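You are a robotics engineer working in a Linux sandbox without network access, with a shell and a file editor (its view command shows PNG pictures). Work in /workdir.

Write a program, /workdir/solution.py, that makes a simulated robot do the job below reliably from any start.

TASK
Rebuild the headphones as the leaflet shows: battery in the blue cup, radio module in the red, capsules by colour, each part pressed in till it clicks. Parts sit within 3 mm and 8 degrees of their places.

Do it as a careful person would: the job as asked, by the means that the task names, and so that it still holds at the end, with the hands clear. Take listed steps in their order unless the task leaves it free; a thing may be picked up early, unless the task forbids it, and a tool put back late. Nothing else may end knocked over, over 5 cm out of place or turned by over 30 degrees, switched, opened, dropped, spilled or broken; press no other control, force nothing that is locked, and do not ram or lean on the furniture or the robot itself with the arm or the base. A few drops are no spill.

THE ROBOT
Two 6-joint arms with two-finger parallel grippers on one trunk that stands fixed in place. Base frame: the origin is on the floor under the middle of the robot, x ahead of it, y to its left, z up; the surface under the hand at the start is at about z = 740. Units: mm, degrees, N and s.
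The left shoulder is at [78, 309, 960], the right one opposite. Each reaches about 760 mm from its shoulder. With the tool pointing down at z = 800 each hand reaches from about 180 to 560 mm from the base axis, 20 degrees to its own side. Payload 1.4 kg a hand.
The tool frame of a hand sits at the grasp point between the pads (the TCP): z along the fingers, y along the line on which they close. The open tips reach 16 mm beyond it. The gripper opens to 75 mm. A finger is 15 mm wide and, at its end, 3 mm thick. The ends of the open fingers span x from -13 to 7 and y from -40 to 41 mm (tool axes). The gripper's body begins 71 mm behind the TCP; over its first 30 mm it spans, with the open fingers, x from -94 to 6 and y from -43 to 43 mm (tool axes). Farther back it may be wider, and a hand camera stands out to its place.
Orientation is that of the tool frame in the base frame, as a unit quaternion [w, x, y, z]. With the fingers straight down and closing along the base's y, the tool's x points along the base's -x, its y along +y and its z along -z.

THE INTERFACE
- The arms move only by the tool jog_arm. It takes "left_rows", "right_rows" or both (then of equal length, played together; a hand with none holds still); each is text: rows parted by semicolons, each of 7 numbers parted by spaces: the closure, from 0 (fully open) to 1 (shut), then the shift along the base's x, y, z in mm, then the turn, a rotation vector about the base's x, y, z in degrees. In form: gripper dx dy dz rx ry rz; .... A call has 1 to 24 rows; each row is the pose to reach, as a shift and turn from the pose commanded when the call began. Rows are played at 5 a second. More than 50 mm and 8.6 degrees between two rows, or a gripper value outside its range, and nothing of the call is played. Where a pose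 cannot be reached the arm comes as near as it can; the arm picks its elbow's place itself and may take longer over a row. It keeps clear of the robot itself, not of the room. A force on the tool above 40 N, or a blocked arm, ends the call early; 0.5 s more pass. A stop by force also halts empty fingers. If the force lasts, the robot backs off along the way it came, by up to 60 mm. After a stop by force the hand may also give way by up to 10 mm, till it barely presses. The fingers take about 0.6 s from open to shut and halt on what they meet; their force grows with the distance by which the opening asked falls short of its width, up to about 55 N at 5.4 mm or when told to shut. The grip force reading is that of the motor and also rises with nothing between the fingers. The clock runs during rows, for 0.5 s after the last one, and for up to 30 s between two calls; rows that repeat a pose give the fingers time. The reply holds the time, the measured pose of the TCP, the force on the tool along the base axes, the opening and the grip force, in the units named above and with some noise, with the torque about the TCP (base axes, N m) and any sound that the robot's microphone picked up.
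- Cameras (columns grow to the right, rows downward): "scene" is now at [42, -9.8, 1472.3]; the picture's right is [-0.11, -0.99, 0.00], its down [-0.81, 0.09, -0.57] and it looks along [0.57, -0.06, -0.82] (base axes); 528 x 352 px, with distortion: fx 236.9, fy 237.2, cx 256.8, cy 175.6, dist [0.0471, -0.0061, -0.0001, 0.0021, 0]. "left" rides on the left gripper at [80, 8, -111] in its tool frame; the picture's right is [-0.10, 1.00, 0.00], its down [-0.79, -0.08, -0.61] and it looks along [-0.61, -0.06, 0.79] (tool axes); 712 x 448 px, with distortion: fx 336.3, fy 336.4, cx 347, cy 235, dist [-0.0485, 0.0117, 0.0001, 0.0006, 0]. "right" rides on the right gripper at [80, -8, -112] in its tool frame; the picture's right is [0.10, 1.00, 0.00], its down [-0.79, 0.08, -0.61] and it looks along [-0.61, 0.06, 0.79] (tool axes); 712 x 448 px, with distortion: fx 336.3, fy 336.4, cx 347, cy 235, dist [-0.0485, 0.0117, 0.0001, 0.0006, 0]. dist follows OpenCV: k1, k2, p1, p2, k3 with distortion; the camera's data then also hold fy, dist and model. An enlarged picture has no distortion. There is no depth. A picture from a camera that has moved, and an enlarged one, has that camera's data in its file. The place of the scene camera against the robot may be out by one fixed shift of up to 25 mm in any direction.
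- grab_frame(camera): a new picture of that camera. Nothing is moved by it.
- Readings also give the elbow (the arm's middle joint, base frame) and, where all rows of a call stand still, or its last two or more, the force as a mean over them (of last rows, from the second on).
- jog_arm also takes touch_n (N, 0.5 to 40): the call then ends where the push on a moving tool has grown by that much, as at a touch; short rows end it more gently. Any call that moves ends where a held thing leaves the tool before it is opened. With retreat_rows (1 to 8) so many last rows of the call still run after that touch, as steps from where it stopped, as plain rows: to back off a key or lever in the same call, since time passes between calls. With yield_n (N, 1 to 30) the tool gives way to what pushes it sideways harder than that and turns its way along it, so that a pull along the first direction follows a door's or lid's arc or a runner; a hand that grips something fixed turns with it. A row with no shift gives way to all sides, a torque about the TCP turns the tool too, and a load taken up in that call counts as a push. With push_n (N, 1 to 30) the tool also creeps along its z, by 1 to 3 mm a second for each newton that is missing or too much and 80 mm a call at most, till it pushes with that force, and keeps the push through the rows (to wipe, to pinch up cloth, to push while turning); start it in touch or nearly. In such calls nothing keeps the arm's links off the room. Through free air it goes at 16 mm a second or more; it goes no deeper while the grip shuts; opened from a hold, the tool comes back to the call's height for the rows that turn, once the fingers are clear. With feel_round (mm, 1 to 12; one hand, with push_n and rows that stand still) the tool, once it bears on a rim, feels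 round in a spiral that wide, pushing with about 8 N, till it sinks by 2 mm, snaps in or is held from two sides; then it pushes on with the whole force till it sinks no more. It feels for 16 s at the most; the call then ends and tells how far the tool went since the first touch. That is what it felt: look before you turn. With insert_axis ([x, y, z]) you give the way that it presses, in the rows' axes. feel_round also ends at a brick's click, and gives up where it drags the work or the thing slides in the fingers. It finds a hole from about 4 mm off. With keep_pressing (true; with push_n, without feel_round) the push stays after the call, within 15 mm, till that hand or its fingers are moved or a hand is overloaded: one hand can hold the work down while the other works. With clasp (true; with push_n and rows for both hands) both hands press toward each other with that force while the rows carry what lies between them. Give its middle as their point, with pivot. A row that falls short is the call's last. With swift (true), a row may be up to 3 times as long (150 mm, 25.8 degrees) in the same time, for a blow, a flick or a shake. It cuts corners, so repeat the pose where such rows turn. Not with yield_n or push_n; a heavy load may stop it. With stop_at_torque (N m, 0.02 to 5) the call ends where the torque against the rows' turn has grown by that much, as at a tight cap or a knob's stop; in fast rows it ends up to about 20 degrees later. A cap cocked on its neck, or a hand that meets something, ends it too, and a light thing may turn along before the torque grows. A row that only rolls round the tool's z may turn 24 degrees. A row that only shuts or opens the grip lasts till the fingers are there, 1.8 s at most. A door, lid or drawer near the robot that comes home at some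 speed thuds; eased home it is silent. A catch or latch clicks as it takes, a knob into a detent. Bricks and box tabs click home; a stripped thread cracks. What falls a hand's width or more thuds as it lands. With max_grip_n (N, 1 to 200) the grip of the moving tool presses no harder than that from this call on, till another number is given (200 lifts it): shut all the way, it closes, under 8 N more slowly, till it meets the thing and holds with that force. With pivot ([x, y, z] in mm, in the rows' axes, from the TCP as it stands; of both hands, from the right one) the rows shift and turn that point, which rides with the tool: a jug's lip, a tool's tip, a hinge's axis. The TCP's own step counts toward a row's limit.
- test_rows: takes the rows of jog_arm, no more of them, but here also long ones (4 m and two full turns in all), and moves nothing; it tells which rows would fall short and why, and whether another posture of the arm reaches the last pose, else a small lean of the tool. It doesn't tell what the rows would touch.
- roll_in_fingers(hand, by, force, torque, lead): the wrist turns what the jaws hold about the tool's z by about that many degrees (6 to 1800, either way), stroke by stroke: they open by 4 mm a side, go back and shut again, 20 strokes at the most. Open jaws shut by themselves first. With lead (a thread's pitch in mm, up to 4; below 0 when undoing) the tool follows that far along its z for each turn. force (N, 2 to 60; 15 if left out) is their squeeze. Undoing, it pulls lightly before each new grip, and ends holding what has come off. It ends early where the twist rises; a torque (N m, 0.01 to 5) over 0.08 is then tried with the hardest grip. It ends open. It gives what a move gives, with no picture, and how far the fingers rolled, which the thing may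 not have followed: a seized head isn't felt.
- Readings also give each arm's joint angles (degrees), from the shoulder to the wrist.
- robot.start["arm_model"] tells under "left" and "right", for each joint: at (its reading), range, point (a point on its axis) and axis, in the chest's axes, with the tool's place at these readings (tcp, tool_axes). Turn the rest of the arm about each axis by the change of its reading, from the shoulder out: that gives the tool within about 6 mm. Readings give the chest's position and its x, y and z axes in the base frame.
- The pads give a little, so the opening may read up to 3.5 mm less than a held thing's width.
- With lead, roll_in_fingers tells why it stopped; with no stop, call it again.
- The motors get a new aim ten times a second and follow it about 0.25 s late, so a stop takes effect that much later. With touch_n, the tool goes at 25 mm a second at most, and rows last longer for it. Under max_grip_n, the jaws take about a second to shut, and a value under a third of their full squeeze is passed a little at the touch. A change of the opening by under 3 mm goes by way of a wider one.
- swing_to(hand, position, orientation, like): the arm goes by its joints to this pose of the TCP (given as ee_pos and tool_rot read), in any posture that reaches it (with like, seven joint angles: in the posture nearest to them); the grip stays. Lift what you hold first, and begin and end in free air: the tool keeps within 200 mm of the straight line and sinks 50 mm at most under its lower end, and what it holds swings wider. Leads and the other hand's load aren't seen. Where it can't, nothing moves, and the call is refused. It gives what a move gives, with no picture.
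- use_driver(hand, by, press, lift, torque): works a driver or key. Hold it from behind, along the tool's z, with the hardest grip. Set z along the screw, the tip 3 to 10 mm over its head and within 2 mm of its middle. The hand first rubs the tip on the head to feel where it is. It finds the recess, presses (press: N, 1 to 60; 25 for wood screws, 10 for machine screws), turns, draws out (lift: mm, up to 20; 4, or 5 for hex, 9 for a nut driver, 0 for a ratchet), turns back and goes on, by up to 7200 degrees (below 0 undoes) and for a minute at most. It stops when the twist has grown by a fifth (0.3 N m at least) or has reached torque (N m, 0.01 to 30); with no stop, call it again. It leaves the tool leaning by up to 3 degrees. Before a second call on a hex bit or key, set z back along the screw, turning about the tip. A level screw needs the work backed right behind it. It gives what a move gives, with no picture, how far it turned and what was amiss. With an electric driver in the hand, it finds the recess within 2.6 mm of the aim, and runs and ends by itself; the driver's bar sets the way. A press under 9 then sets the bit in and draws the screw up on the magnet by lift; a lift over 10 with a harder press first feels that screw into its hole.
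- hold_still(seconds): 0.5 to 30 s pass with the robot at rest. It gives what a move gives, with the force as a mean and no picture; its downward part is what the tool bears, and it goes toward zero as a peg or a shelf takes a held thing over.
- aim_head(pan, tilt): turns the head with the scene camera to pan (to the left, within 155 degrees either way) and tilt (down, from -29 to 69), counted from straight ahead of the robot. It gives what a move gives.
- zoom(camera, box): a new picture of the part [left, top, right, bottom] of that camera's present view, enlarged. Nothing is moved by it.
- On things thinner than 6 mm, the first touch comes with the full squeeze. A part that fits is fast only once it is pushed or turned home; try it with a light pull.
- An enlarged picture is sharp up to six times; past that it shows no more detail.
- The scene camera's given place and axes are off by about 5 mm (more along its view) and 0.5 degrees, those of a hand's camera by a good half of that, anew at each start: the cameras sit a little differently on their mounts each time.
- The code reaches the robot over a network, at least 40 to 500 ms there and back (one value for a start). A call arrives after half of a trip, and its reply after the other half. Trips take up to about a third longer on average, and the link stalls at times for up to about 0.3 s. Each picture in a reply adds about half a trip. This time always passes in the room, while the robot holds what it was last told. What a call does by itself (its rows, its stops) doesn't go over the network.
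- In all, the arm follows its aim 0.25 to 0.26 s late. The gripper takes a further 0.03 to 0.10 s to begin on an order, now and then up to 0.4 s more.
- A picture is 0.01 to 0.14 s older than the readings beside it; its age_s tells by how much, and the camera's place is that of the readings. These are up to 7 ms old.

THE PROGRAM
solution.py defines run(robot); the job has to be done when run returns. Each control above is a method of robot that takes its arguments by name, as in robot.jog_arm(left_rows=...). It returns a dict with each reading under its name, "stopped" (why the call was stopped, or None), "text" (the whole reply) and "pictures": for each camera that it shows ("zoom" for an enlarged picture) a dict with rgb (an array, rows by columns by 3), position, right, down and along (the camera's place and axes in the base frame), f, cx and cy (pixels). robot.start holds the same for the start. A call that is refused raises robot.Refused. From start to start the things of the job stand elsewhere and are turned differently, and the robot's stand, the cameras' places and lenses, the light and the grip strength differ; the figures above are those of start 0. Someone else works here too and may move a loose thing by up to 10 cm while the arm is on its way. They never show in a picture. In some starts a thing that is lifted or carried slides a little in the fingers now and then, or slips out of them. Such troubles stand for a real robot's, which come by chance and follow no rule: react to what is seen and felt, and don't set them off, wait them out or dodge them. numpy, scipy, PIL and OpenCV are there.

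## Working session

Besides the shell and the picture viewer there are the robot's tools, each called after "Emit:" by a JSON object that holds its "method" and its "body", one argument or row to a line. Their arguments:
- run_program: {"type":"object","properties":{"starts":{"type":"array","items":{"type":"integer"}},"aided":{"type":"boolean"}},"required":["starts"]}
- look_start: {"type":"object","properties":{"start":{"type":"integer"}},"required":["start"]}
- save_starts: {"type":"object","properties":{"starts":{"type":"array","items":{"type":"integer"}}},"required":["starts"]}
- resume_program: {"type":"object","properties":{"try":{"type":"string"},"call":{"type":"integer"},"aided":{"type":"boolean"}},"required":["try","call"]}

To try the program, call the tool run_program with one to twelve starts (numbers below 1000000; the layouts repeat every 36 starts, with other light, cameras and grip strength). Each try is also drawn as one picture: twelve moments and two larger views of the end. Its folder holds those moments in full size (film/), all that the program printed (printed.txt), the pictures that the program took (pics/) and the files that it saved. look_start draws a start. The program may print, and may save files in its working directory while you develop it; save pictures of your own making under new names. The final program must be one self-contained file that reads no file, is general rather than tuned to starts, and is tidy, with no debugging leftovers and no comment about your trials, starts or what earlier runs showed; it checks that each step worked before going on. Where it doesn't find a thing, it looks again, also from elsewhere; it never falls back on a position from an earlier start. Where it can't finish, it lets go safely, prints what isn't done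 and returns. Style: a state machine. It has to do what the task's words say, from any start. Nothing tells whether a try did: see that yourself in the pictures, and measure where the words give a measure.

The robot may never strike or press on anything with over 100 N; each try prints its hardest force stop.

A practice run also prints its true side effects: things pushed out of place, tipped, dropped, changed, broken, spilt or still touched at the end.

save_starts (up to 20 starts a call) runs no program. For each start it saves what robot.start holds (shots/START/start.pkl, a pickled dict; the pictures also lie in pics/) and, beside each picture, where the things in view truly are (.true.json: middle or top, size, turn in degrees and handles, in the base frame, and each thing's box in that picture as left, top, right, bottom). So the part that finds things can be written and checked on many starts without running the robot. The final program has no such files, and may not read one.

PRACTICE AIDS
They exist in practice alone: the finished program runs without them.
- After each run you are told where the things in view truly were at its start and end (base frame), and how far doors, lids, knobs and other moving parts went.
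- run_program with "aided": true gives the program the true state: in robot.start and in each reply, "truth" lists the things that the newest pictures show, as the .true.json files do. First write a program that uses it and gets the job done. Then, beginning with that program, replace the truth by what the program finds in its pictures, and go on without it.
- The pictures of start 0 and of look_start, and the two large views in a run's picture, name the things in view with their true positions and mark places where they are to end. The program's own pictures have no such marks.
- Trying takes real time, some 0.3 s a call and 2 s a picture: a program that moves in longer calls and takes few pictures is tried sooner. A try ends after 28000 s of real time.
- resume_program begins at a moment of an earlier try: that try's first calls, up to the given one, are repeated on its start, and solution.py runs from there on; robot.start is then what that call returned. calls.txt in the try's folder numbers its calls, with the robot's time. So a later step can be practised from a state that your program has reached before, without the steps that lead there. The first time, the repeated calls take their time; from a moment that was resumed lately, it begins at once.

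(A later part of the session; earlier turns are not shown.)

View /workdir/a.png

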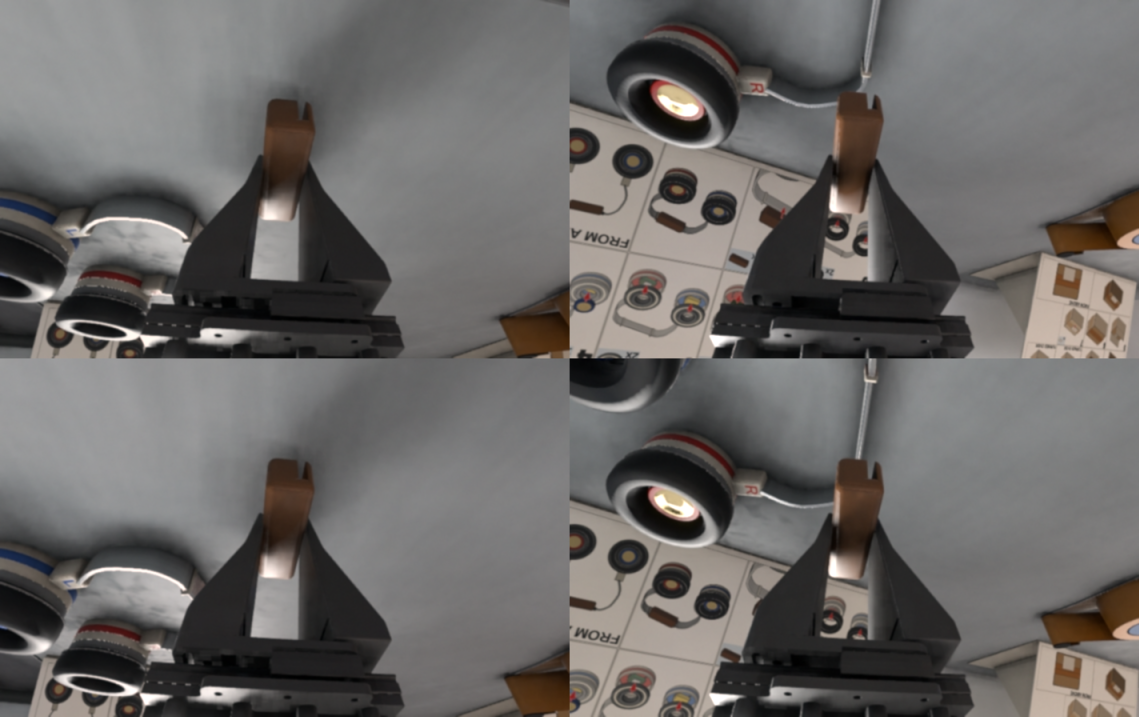

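```bash
cd /workdir; wc -l src/*; cat src/a_head.py src/b_shapes.py
```

```text
  106 src/a_head.py
   99 src/b_shapes.py
  264 src/c_vision.py
  355 src/d_arm.py
  339 src/e_things.py
  258 src/f_plan.py
  396 src/g_job.py
 1817 total
"""Rebuilds the cordless headphones in the order of the leaflet.

Units are mm, degrees and N. Poses are 4 x 4 matrices. The pose of a thing has its origin in the
middle of its foot; that of the frame lies between the cups, x towards the red cup and y towards
the band.
"""
import re
from dataclasses import dataclass, field
from itertools import product

import cv2
import numpy as np
from scipy.linalg import block_diag
from scipy.spatial.transform import Rotation

TABLE = 740.0
UP = np.array([0.0, 0.0, 1.0])


# ---------------------------------------------------------------------------- poses

def pose(shift=(0, 0, 0), turn=(0, 0, 0)):
    """The pose with this position and rotation vector."""
    matrix = np.eye(4)
    matrix[:3, :3] = cv2.Rodrigues(np.radians(np.asarray(turn, float)))[0]
    matrix[:3, 3] = shift
    return matrix


def flat(x, y, yaw=0.0, z=TABLE):
    return pose((x, y, z), (0, 0, yaw))


def twist(matrix):
    """Position and rotation vector of a pose."""
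    turn = Rotation.from_matrix(matrix[:3, :3]).as_rotvec(degrees=True)
    return np.concatenate([matrix[:3, 3], turn])


def inverse(matrix):
    result = np.eye(4)
    result[:3, :3] = matrix[:3, :3].T
    result[:3, 3] = -matrix[:3, 3] @ matrix[:3, :3]
    return result


def apply(matrix, points):
    """Points under a pose. A stack of poses gives a stack of results."""
    points = np.asarray(points, float)
    shift = matrix[..., :3, 3] if points.ndim == 1 or matrix.ndim == 2 else matrix[..., None, :3, 3]
    return points @ np.swapaxes(matrix[..., :3, :3], -1, -2) + shift


def raised(matrix, height):
    return pose((0, 0, height)) @ matrix


def nudged(matrix, step):
    """The pose shifted, and turned about its own origin, along the outer axes."""
    result = pose(turn=step[3:]) @ matrix
    result[:3, 3] = matrix[:3, 3] + step[:3]
    return result


def gap(start, end):
    """The step for which nudged(start, step) is end."""
    step = twist(end @ inverse(start))
    step[:3] = end[:3, 3] - start[:3, 3]
    return step


def carried(lever):
    """Turns a small step at one point into the same step at a point that lies lever from it."""
    matrix = np.eye(6)
    matrix[:3, 3:] = np.radians(np.cross(np.eye(3), lever)).T
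    return matrix


def in_axes(matrix):
    """Turns a small step along the outer axes into one along the axes of the pose."""
    return np.kron(np.eye(2), matrix[:3, :3].T)


def yaw_of(matrix):
    return np.degrees(np.arctan2(matrix[1, 0], matrix[0, 0]))


def tilt_of(matrix):
    return np.degrees(np.arccos(np.clip(matrix[2, 2], -1, 1)))


def wrapped(angle, period=360.0):
    return (angle + period / 2) % period - period / 2


def norm(vectors):
    return np.linalg.norm(vectors, axis=-1)


def dot(first, second):
    return (first * second).sum(-1)


def unit(vectors):
    return vectors / np.maximum(norm(vectors), 1e-9)[..., None]


# ---------------------------------------------------------------------------- shapes

@dataclass
class Shape:
    """What a camera can see of a thing.

    edges: (points, tangents, outward directions, colour on the inner side)
    bodies: (corners of a convex body, its colour), seen by their outline
    tubes: (x, y, inner radius, outer radius, bottom, top), which hide what lies behind them
    """
    edges: list = field(default_factory=list)
    bodies: list = field(default_factory=list)
    tubes: list = field(default_factory=list)

    def __add__(self, other):
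        return Shape(self.edges + other.edges, self.bodies + other.bodies, self.tubes + other.tubes)

    def moved(self, x, y, z):
        shift = np.array([x, y, z], float)
        return Shape([(points + shift, *rest) for points, *rest in self.edges],
                     [(corners + shift, colour) for corners, colour in self.bodies],
                     [(a + x, b + y, inner, outer, low + z, high + z)
                      for a, b, inner, outer, low, high in self.tubes])

    def hidden(self, points, eye):
        """Which of the points a tube hides from the eye."""
        result = np.zeros(len(points), bool)
        slope = (eye[:2] - points[:, :2]) / np.maximum(eye[2] - points[:, 2:], 1.0)
        for x, y, inner, outer, low, high in self.tubes:
            first, last = np.maximum(low - points[:, 2], 0.4), high - points[:, 2]
            foot = points[:, :2] - (x, y)
            nearest = -(foot * slope).sum(1) / np.maximum((slope ** 2).sum(1), 1e-9)
            radii = [norm(foot + slope * rise[:, None])
                     for rise in (np.clip(nearest, first, np.maximum(first, last)), first, last)]
            result |= (last > first) & (radii[0] < outer) & (np.maximum(*radii[1:]) > inner)
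        return result

    def seen_from(self, eye):
        """Points, tangents, outward directions and colours of the edges that the eye sees."""
        pieces = self.edges + [(*outline(corners, eye), colour) for corners, colour in self.bodies]
        points, tangents, outward = (np.vstack([piece[i] for piece in pieces]) for i in range(3))
        colours = np.concatenate([[piece[3]] * len(piece[0]) for piece in pieces])
        shown = ~self.hidden(points, eye)
        return points[shown], tangents[shown], outward[shown], colours[shown]


def hull_of(points):
    return cv2.convexHull(points.astype(np.float32))[:, 0]


def depth_in(hull, points):
    """How far the points lie inside a flat convex hull."""
    sides = unit(np.roll(hull, -1, 0) - hull)
    return dot(points[..., None, :] - hull, np.column_stack([-sides[:, 1], sides[:, 0]])).min(-1)


def outline(corners, eye, count=72):
    """Evenly spread points on the outline of a convex body, with their directions."""
    ahead = unit(corners.mean(0) - eye)
    across = np.linalg.svd(ahead[None])[2][1:]
    rays = corners - eye
    drawn = 1000 * rays @ across.T / (rays @ ahead)[:, None]
    hull = cv2.convexHull(drawn.astype(np.float32), returnPoints=False)[:, 0]
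    following = np.roll(hull, -1)
    lengths = norm(drawn[following] - drawn[hull])
    ends = np.cumsum(lengths)
    along = (np.arange(count) + 0.5) / count * ends[-1]
    side = np.searchsorted(ends, along)
    stretch = corners[following[side]] - corners[hull[side]]
    points = corners[following[side]] - stretch * ((ends[side] - along) / lengths[side])[:, None]
    return points, unit(stretch), unit(points - corners.mean(0))


def circle(radius, z, colour, count=56, outward=None):
    angles = (np.arange(count) + 0.5) * 2 * np.pi / count
    radial = np.column_stack([np.cos(angles), np.sin(angles), np.zeros(count)])
    across = radial if outward is None else np.tile(np.array(outward, float), (count, 1))
    return radial * radius + (0, 0, z), np.cross((0, 0, 1), radial), across, colour


def line(start, end, outward, colour, count=6):
    start, end = np.array(start, float), np.array(end, float)
    points = start + (np.arange(count)[:, None] + 0.5) / count * (end - start)
    return points, np.tile(unit(end - start), (count, 1)), np.tile(np.array(outward, float), (count, 1)), colour


def lathe(*profile):
    """Corners of a round body, from (radius, height) pairs."""
    return np.vstack([circle(radius, z, None, 48)[0] for radius, z in profile])


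def block(length, width, height, rounding):
    """Corners of a box with rounded edges."""
    steps = np.radians([0, 30, 60, 90])
    ball = np.array([(np.cos(e) * np.cos(a), np.cos(e) * np.sin(a), np.sin(e)) for e in steps for a in steps])
    corner = np.array([length, width, height]) / 2 - rounding + rounding * ball
    signs = [(a, b, c) for a in (1, -1) for b in (1, -1) for c in (1, -1)]
    return np.vstack([corner * sign for sign in signs]) + (0, 0, height / 2)
```

```bash
cd /workdir; cat src/c_vision.py
```

```text
# ---------------------------------------------------------------------------- pictures

COLOURS = {
    "red": lambda r, g, b: np.minimum(r - g, r + b - 2 * g),
    "blue": lambda r, g, b: b - g,
    "yellow": lambda r, g, b: np.minimum(r, g) - b - np.maximum(r - g, 0) / 2,
    "green": lambda r, g, b: g - np.maximum(r, b),
    "brown": lambda r, g, b: r - b,
}
CONTRAST = 0.2
BLEEDING = 0.6


class View:
    """One picture, as maps that tell how much of each colour its pixels have."""

    def __init__(self, picture, balance):
        self.rgb = cv2.GaussianBlur(picture["rgb"].astype(np.float32) * np.float32(balance), (0, 0), 0.7)
        self.size = np.array(self.rgb.shape[1::-1])
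        self.focal = np.array([picture["f"], picture.get("fy", picture["f"])])
        self.centre = np.array([picture["cx"], picture["cy"]])
        self.dist = np.array(picture.get("dist", np.zeros(5)), float)
        self.maps = {}

    def project(self, points):
        xy = points[..., :2] / np.maximum(points[..., 2:], 1.0)
        k1, k2, p1, p2, k3 = self.dist
        square = np.minimum((xy ** 2).sum(-1, keepdims=True), 3.0)
        skew = 2 * (xy @ (p2, p1))[..., None]
        radial = 1 + square * (k1 + square * (k2 + square * k3))
        return (xy * (radial + skew) + square * (p2, p1)) * self.focal + self.centre

    def contains(self, pixels, margin=4):
        return ((pixels >= margin) & (pixels <= self.size - 1 - margin)).all(-1)

    def map(self, colour):
        """'light', 'dark', one of COLOURS, or 'not' and one of these."""
        if colour not in self.maps:
            r, g, b = cv2.split(self.rgb)
            total = r + g + b + 30
            if colour == "dark" or colour.startswith("not "):
                self.maps[colour] = -self.map("light" if colour == "dark" else colour[4:])
            elif colour == "light":
                self.maps[colour] = np.sqrt(total) / 10
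            else:
                self.maps[colour] = np.clip(3 * COLOURS[colour](r, g, b) / total, 0, 0.9)
        return self.maps[colour]

    def sample(self, colours, pixels):
        """For each row of pixels, the values in the map of that row's colour."""
        values = np.zeros(pixels.shape[:-1], np.float32)
        for colour in set(colours):
            rows = colours == colour
            values[rows] = cv2.remap(self.map(colour), pixels[rows].astype(np.float32), None,
                                     cv2.INTER_LINEAR, borderMode=cv2.BORDER_REPLICATE)
        return values

    def grain(self):
        """The direction of the edge at each pixel, doubled so that it does not matter which side is lighter."""
        root = np.sqrt(self.rgb + 10)
        doubled = ((cv2.Sobel(root, -1, 1, 0) + 1j * cv2.Sobel(root, -1, 0, 1)) ** 2).sum(-1)
        doubled /= abs(doubled) + 6
        return np.dstack([doubled.real, doubled.imag]).astype(np.float32)


@dataclass
class Fit:
    """A thing's pose in the camera, what the picture says of it, and the share of edges found."""
    pose: np.ndarray
    information: np.ndarray
    pull: np.ndarray
    share: float
    count: int

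    @property
    def score(self):
        return self.share * self.count / (self.count + 15)

    def good(self, share, count=25):
        return self.share >= share and self.count >= count


class Shot:
    """The pictures that one camera took from one place, from the widest to the most enlarged."""

    def __init__(self, views, covers=()):
        self.views = views
        self.covers = list(covers)

    def covered(self, points):
        """Which points (in the camera's frame) lie behind one of the convex covers."""
        result = np.zeros(len(points), bool)
        xy = points[:, :2] / np.maximum(points[:, 2:], 1.0)
        for corners in self.covers:
            result |= depth_in(hull_of(corners[:, :2] / np.maximum(corners[:, 2:], 1.0)), xy) > -0.012
        return result

    def edges(self, shape, placed):
        """Yields, for each view, the edge points that it shows best.

        With them come their pixels, outward normals, colours, and pixels per mm.
        """
        points, tangents, outward, colours = shape.seen_from(inverse(placed)[:3, 3])
        seen = apply(placed, points)
        left = (seen[:, 2] > 30) & ~self.covered(seen)
        for view in reversed(self.views):
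            pixels = view.project(seen)
            own = left & view.contains(pixels)
            left &= ~own
            if own.any():
                along, out = (view.project(apply(placed, points[own] + 0.1 * step[own])) - pixels[own]
                              for step in (tangents, outward))
                normals = unit(along[:, ::-1] * (1, -1))
                normals *= np.sign((normals * out).sum(1))[:, None]
                yield view, points[own], pixels[own], normals, colours[own], view.focal[0] / seen[own, 2]

    def slide(self, shape, placed, reach):
        """The best score of the shape, moved by up to reach in its own plane, and its pose there."""
        steps = np.arange(-reach, reach + 0.1, 1.5)
        shifts = np.stack(np.meshgrid(steps, steps, [0.0]), -1).reshape(-1, 3)
        score, count = np.zeros(len(shifts)), 0
        for view, points, pixels, normals, colours, scale in self.edges(shape, placed):
            per_mm = np.stack([view.project(apply(placed, points + axis)) - pixels for axis in np.eye(3)], 1)
            moved = pixels[:, None] + shifts @ per_mm
            side = (normals * np.maximum(1.6 * scale, 1.2)[:, None])[:, None]
            contrast = view.sample(colours, moved - side) - view.sample(colours, moved + side)
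            score += np.tanh(contrast / CONTRAST).sum(0)
            count += len(points)
        best = np.argmax(score - 0.002 * count * norm(shifts))
        return score[best] / (count + 20), placed @ pose(shifts[best])

    def measure(self, shape, placed, reach):
        """Looks for each edge within reach: its offset, the offset's gradient, noise and strength.

        The gradient is by the pose, and by the pixels that a colour bleeds over its edge.
        """
        found = []
        for view, points, pixels, normals, colours, scale in self.edges(shape, placed):
            span = max(reach * np.median(scale), 2.0)
            steps = np.arange(-span - 1.5, span + 1.6, 0.5)
            across = (pixels[:, None] + steps[:, None] * normals[:, None]).astype(np.float32)
            drop, change = (profile[:, :-6] - profile[:, 6:] for profile in (
                view.sample(colours, across), cv2.remap(view.rgb, across, None, cv2.INTER_LINEAR)))
            steps, rows = steps[3:-3], np.arange(len(points))
            peak = np.argmax(np.tanh(drop / (2 * CONTRAST)) * np.exp(-0.5 * (steps / span) ** 2), 1)
            strength = drop[rows, peak] / CONTRAST
            drop = dot(change, unit(change[rows, peak])[:, None])
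            for _ in range(4):
                peak = np.clip(peak, 1, len(steps) - 2)
                peak += np.argmax([drop[rows, peak + k] for k in (-1, 0, 1)], 0) - 1
            inside = (peak > 0) & (peak < len(steps) - 1)
            peak = np.clip(peak, 1, len(steps) - 2)
            before, top, after = (drop[rows, peak + k] for k in (-1, 0, 1))
            offset = steps[peak] + np.clip(0.25 * (before - after) / np.minimum(before - 2 * top + after, -1e-6), -0.5, 0.5)
            bleeding = [-1 if colour.startswith(("dark", "not ")) else 1 for colour in colours]
            gradient = np.column_stack([dot(view.project(apply(placed @ small, points)) - pixels, normals) / 0.01
                                        for small in SMALL_STEPS] + [bleeding])
            noise = np.hypot(0.1, 0.25 / scale)
            found.append((offset / scale, gradient / scale[:, None], noise, strength * inside))
        return [np.concatenate(column) for column in zip(*found)]

    def fit(self, shape, start, prior, spread):
        """Draws the shape onto its edges. spread is the covariance of the prior pose, in its own axes."""
        placed, belief = start, np.linalg.inv(block_diag(spread, BLEEDING ** 2))
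        for reach in (2.5, 2.0, 1.5, 1.0, 0.7, 0.6):
            measured = self.measure(shape, placed, reach)
            if not measured:
                return Fit(prior, np.zeros((6, 6)), np.zeros(6), 0.0, 0)
            offset, gradient, noise, strength = measured
            trust = np.clip(2 * strength - 0.3, 0, 1) / (4 * noise ** 2)
            off_prior, step = np.append(twist(inverse(prior) @ placed), 0), np.zeros(7)
            for _ in range(4):
                rest = offset - gradient @ step
                weight = trust / (1 + (rest / np.hypot(noise, 0.3 * reach)) ** 2) ** 2
                information = gradient.T @ (gradient * weight[:, None])
                step = np.linalg.solve(information + belief, gradient.T @ (weight * offset) - belief @ off_prior)
            placed = placed @ pose(step[:3], step[3:6])
        rest = offset - gradient @ step
        good = (abs(rest) < 0.2 + 2 * noise) & (strength > 0.25)
        information = information[:6, :6] - np.outer(information[:6, 6], information[6, :6]) / (information + belief)[6, 6]
        return Fit(placed, information, gradient[:, :6].T @ (weight * rest), good.mean(), int(good.sum()))

    def best_fit(self, shape, starts, reach, prior, spread):
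        """The best fit from the likeliest of the starts. Without a prior, each start is its own."""
        slid = sorted((self.slide(shape, start, reach) for start in starts), key=lambda found: -found[0])
        fits = []
        for _, start in slid[:3]:
            fit = self.fit(shape, start, start if prior is None else prior, spread)
            if 0.25 < fit.share < 0.8:
                again = self.slide(shape, fit.pose, 3)[1]
                fits.append(self.fit(shape, again, again if prior is None else prior, spread))
            fits.append(fit)
        return max(fits, key=lambda fit: fit.score)

    def shows(self, placed):
        """Whether the origin of a pose in the camera is in plain view."""
        point = placed[None, :3, 3]
        return point[0, 2] > 30 and self.views[0].contains(self.views[0].project(point), 20)[0] and not self.covered(point)[0]

    def spots(self, camera, mark, middle, reach):
        """Places on the table within reach of middle where a ring-shaped mark shows, best first."""
        colour, height, inner, outer, beyond = mark
        steps = np.arange(-reach - 60, reach + 60.1, 2.0)
        grid = np.stack(np.meshgrid(middle[0] + steps, middle[1] + steps, [TABLE + height]), -1)[:, :, 0]
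        seen = apply(inverse(camera), grid)
        plan, shown = np.zeros(grid.shape[:2], np.float32), np.zeros(grid.shape[:2], bool)
        for view in self.views:
            pixels = view.project(seen).astype(np.float32)
            own = view.contains(pixels, 1) & (seen[..., 2] > 30)
            plan[own] = cv2.remap(view.map(colour), pixels, None, cv2.INTER_LINEAR)[own]
            shown |= own
        if not shown.any():
            return []
        plan[~shown] = np.median(plan[shown])
        radius = 2.0 * np.hypot(*np.mgrid[-31:32, -31:32])
        zones = [(radius >= inner) & (radius <= outer), (radius > beyond) & (radius < beyond + 9)]
        if inner > 0:
            zones.append((radius < inner - 2) & (radius > inner - 11))
        means = [cv2.filter2D(plan, -1, zone.astype(np.float32) / zone.sum()) for zone in zones]
        around = cv2.filter2D(plan ** 2, -1, zones[1].astype(np.float32) / zones[1].sum()) - means[1] ** 2
        score = means[0] - np.max(means[1:], 0) - 0.5 * np.sqrt(abs(around))
        peaks = (score >= cv2.dilate(score, np.ones((9, 9)))) & (score > 0) & shown
        peaks &= norm(grid[..., :2] - middle[:2]) <= reach
        return grid[peaks][np.argsort(-score[peaks])][:, :2]


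class Imprint:
    """The edges that a held part shows to the hand's camera. They stay in place unless it slides."""

    def __init__(self, shot, shape, placed):
        view = shot.views[0]
        mask = np.zeros(view.rgb.shape[:2], np.uint8)
        edges = apply(placed, shape.seen_from(inverse(placed)[:3, 3])[0])
        for corners, value, rim in [(edges, 1, 4)] + [(cover, 0, 8) for cover in shot.covers]:
            hull = np.int32(hull_of(view.project(corners)).round())
            cv2.polylines(cv2.fillConvexPoly(mask, hull, value), [hull], True, value, rim)
        self.grain = view.grain() * mask[..., None]

    def is_in(self, shot, reach=25):
        padded = cv2.copyMakeBorder(shot.views[0].grain(), *[reach] * 4, cv2.BORDER_CONSTANT)
        match = cv2.matchTemplate(padded, self.grain, cv2.TM_CCORR) / ((self.grain ** 2).sum() + 1)
        return match[reach - 1:reach + 2, reach - 1:reach + 2].max() > max(0.4, match.max() - 0.02)


SMALL_STEPS = [pose(step[:3], step[3:]) for step in 0.01 * np.eye(6)]


def camera_pose(picture):
    """Where the readings put the camera of this picture."""
    matrix = np.eye(4)
    axes = np.column_stack([picture[name] for name in ("right", "down", "along")])
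    matrix[:3, :3] = Rotation.from_matrix(axes).as_matrix()
    matrix[:3, 3] = picture["position"]
    return matrix


def white_balance(rgb):
    """Gains that make the table, the commonest grey of a picture, a middle grey."""
    pixels = rgb[::4, ::4].reshape(-1, 3).astype(float)
    level = pixels.mean(1)
    grey = (level > 55) & (level < 215) & (np.ptp(pixels, axis=1) < 0.35 * level)
    return 125 / np.median(pixels[grey] if grey.sum() > 100 else pixels + 1, axis=0)
```

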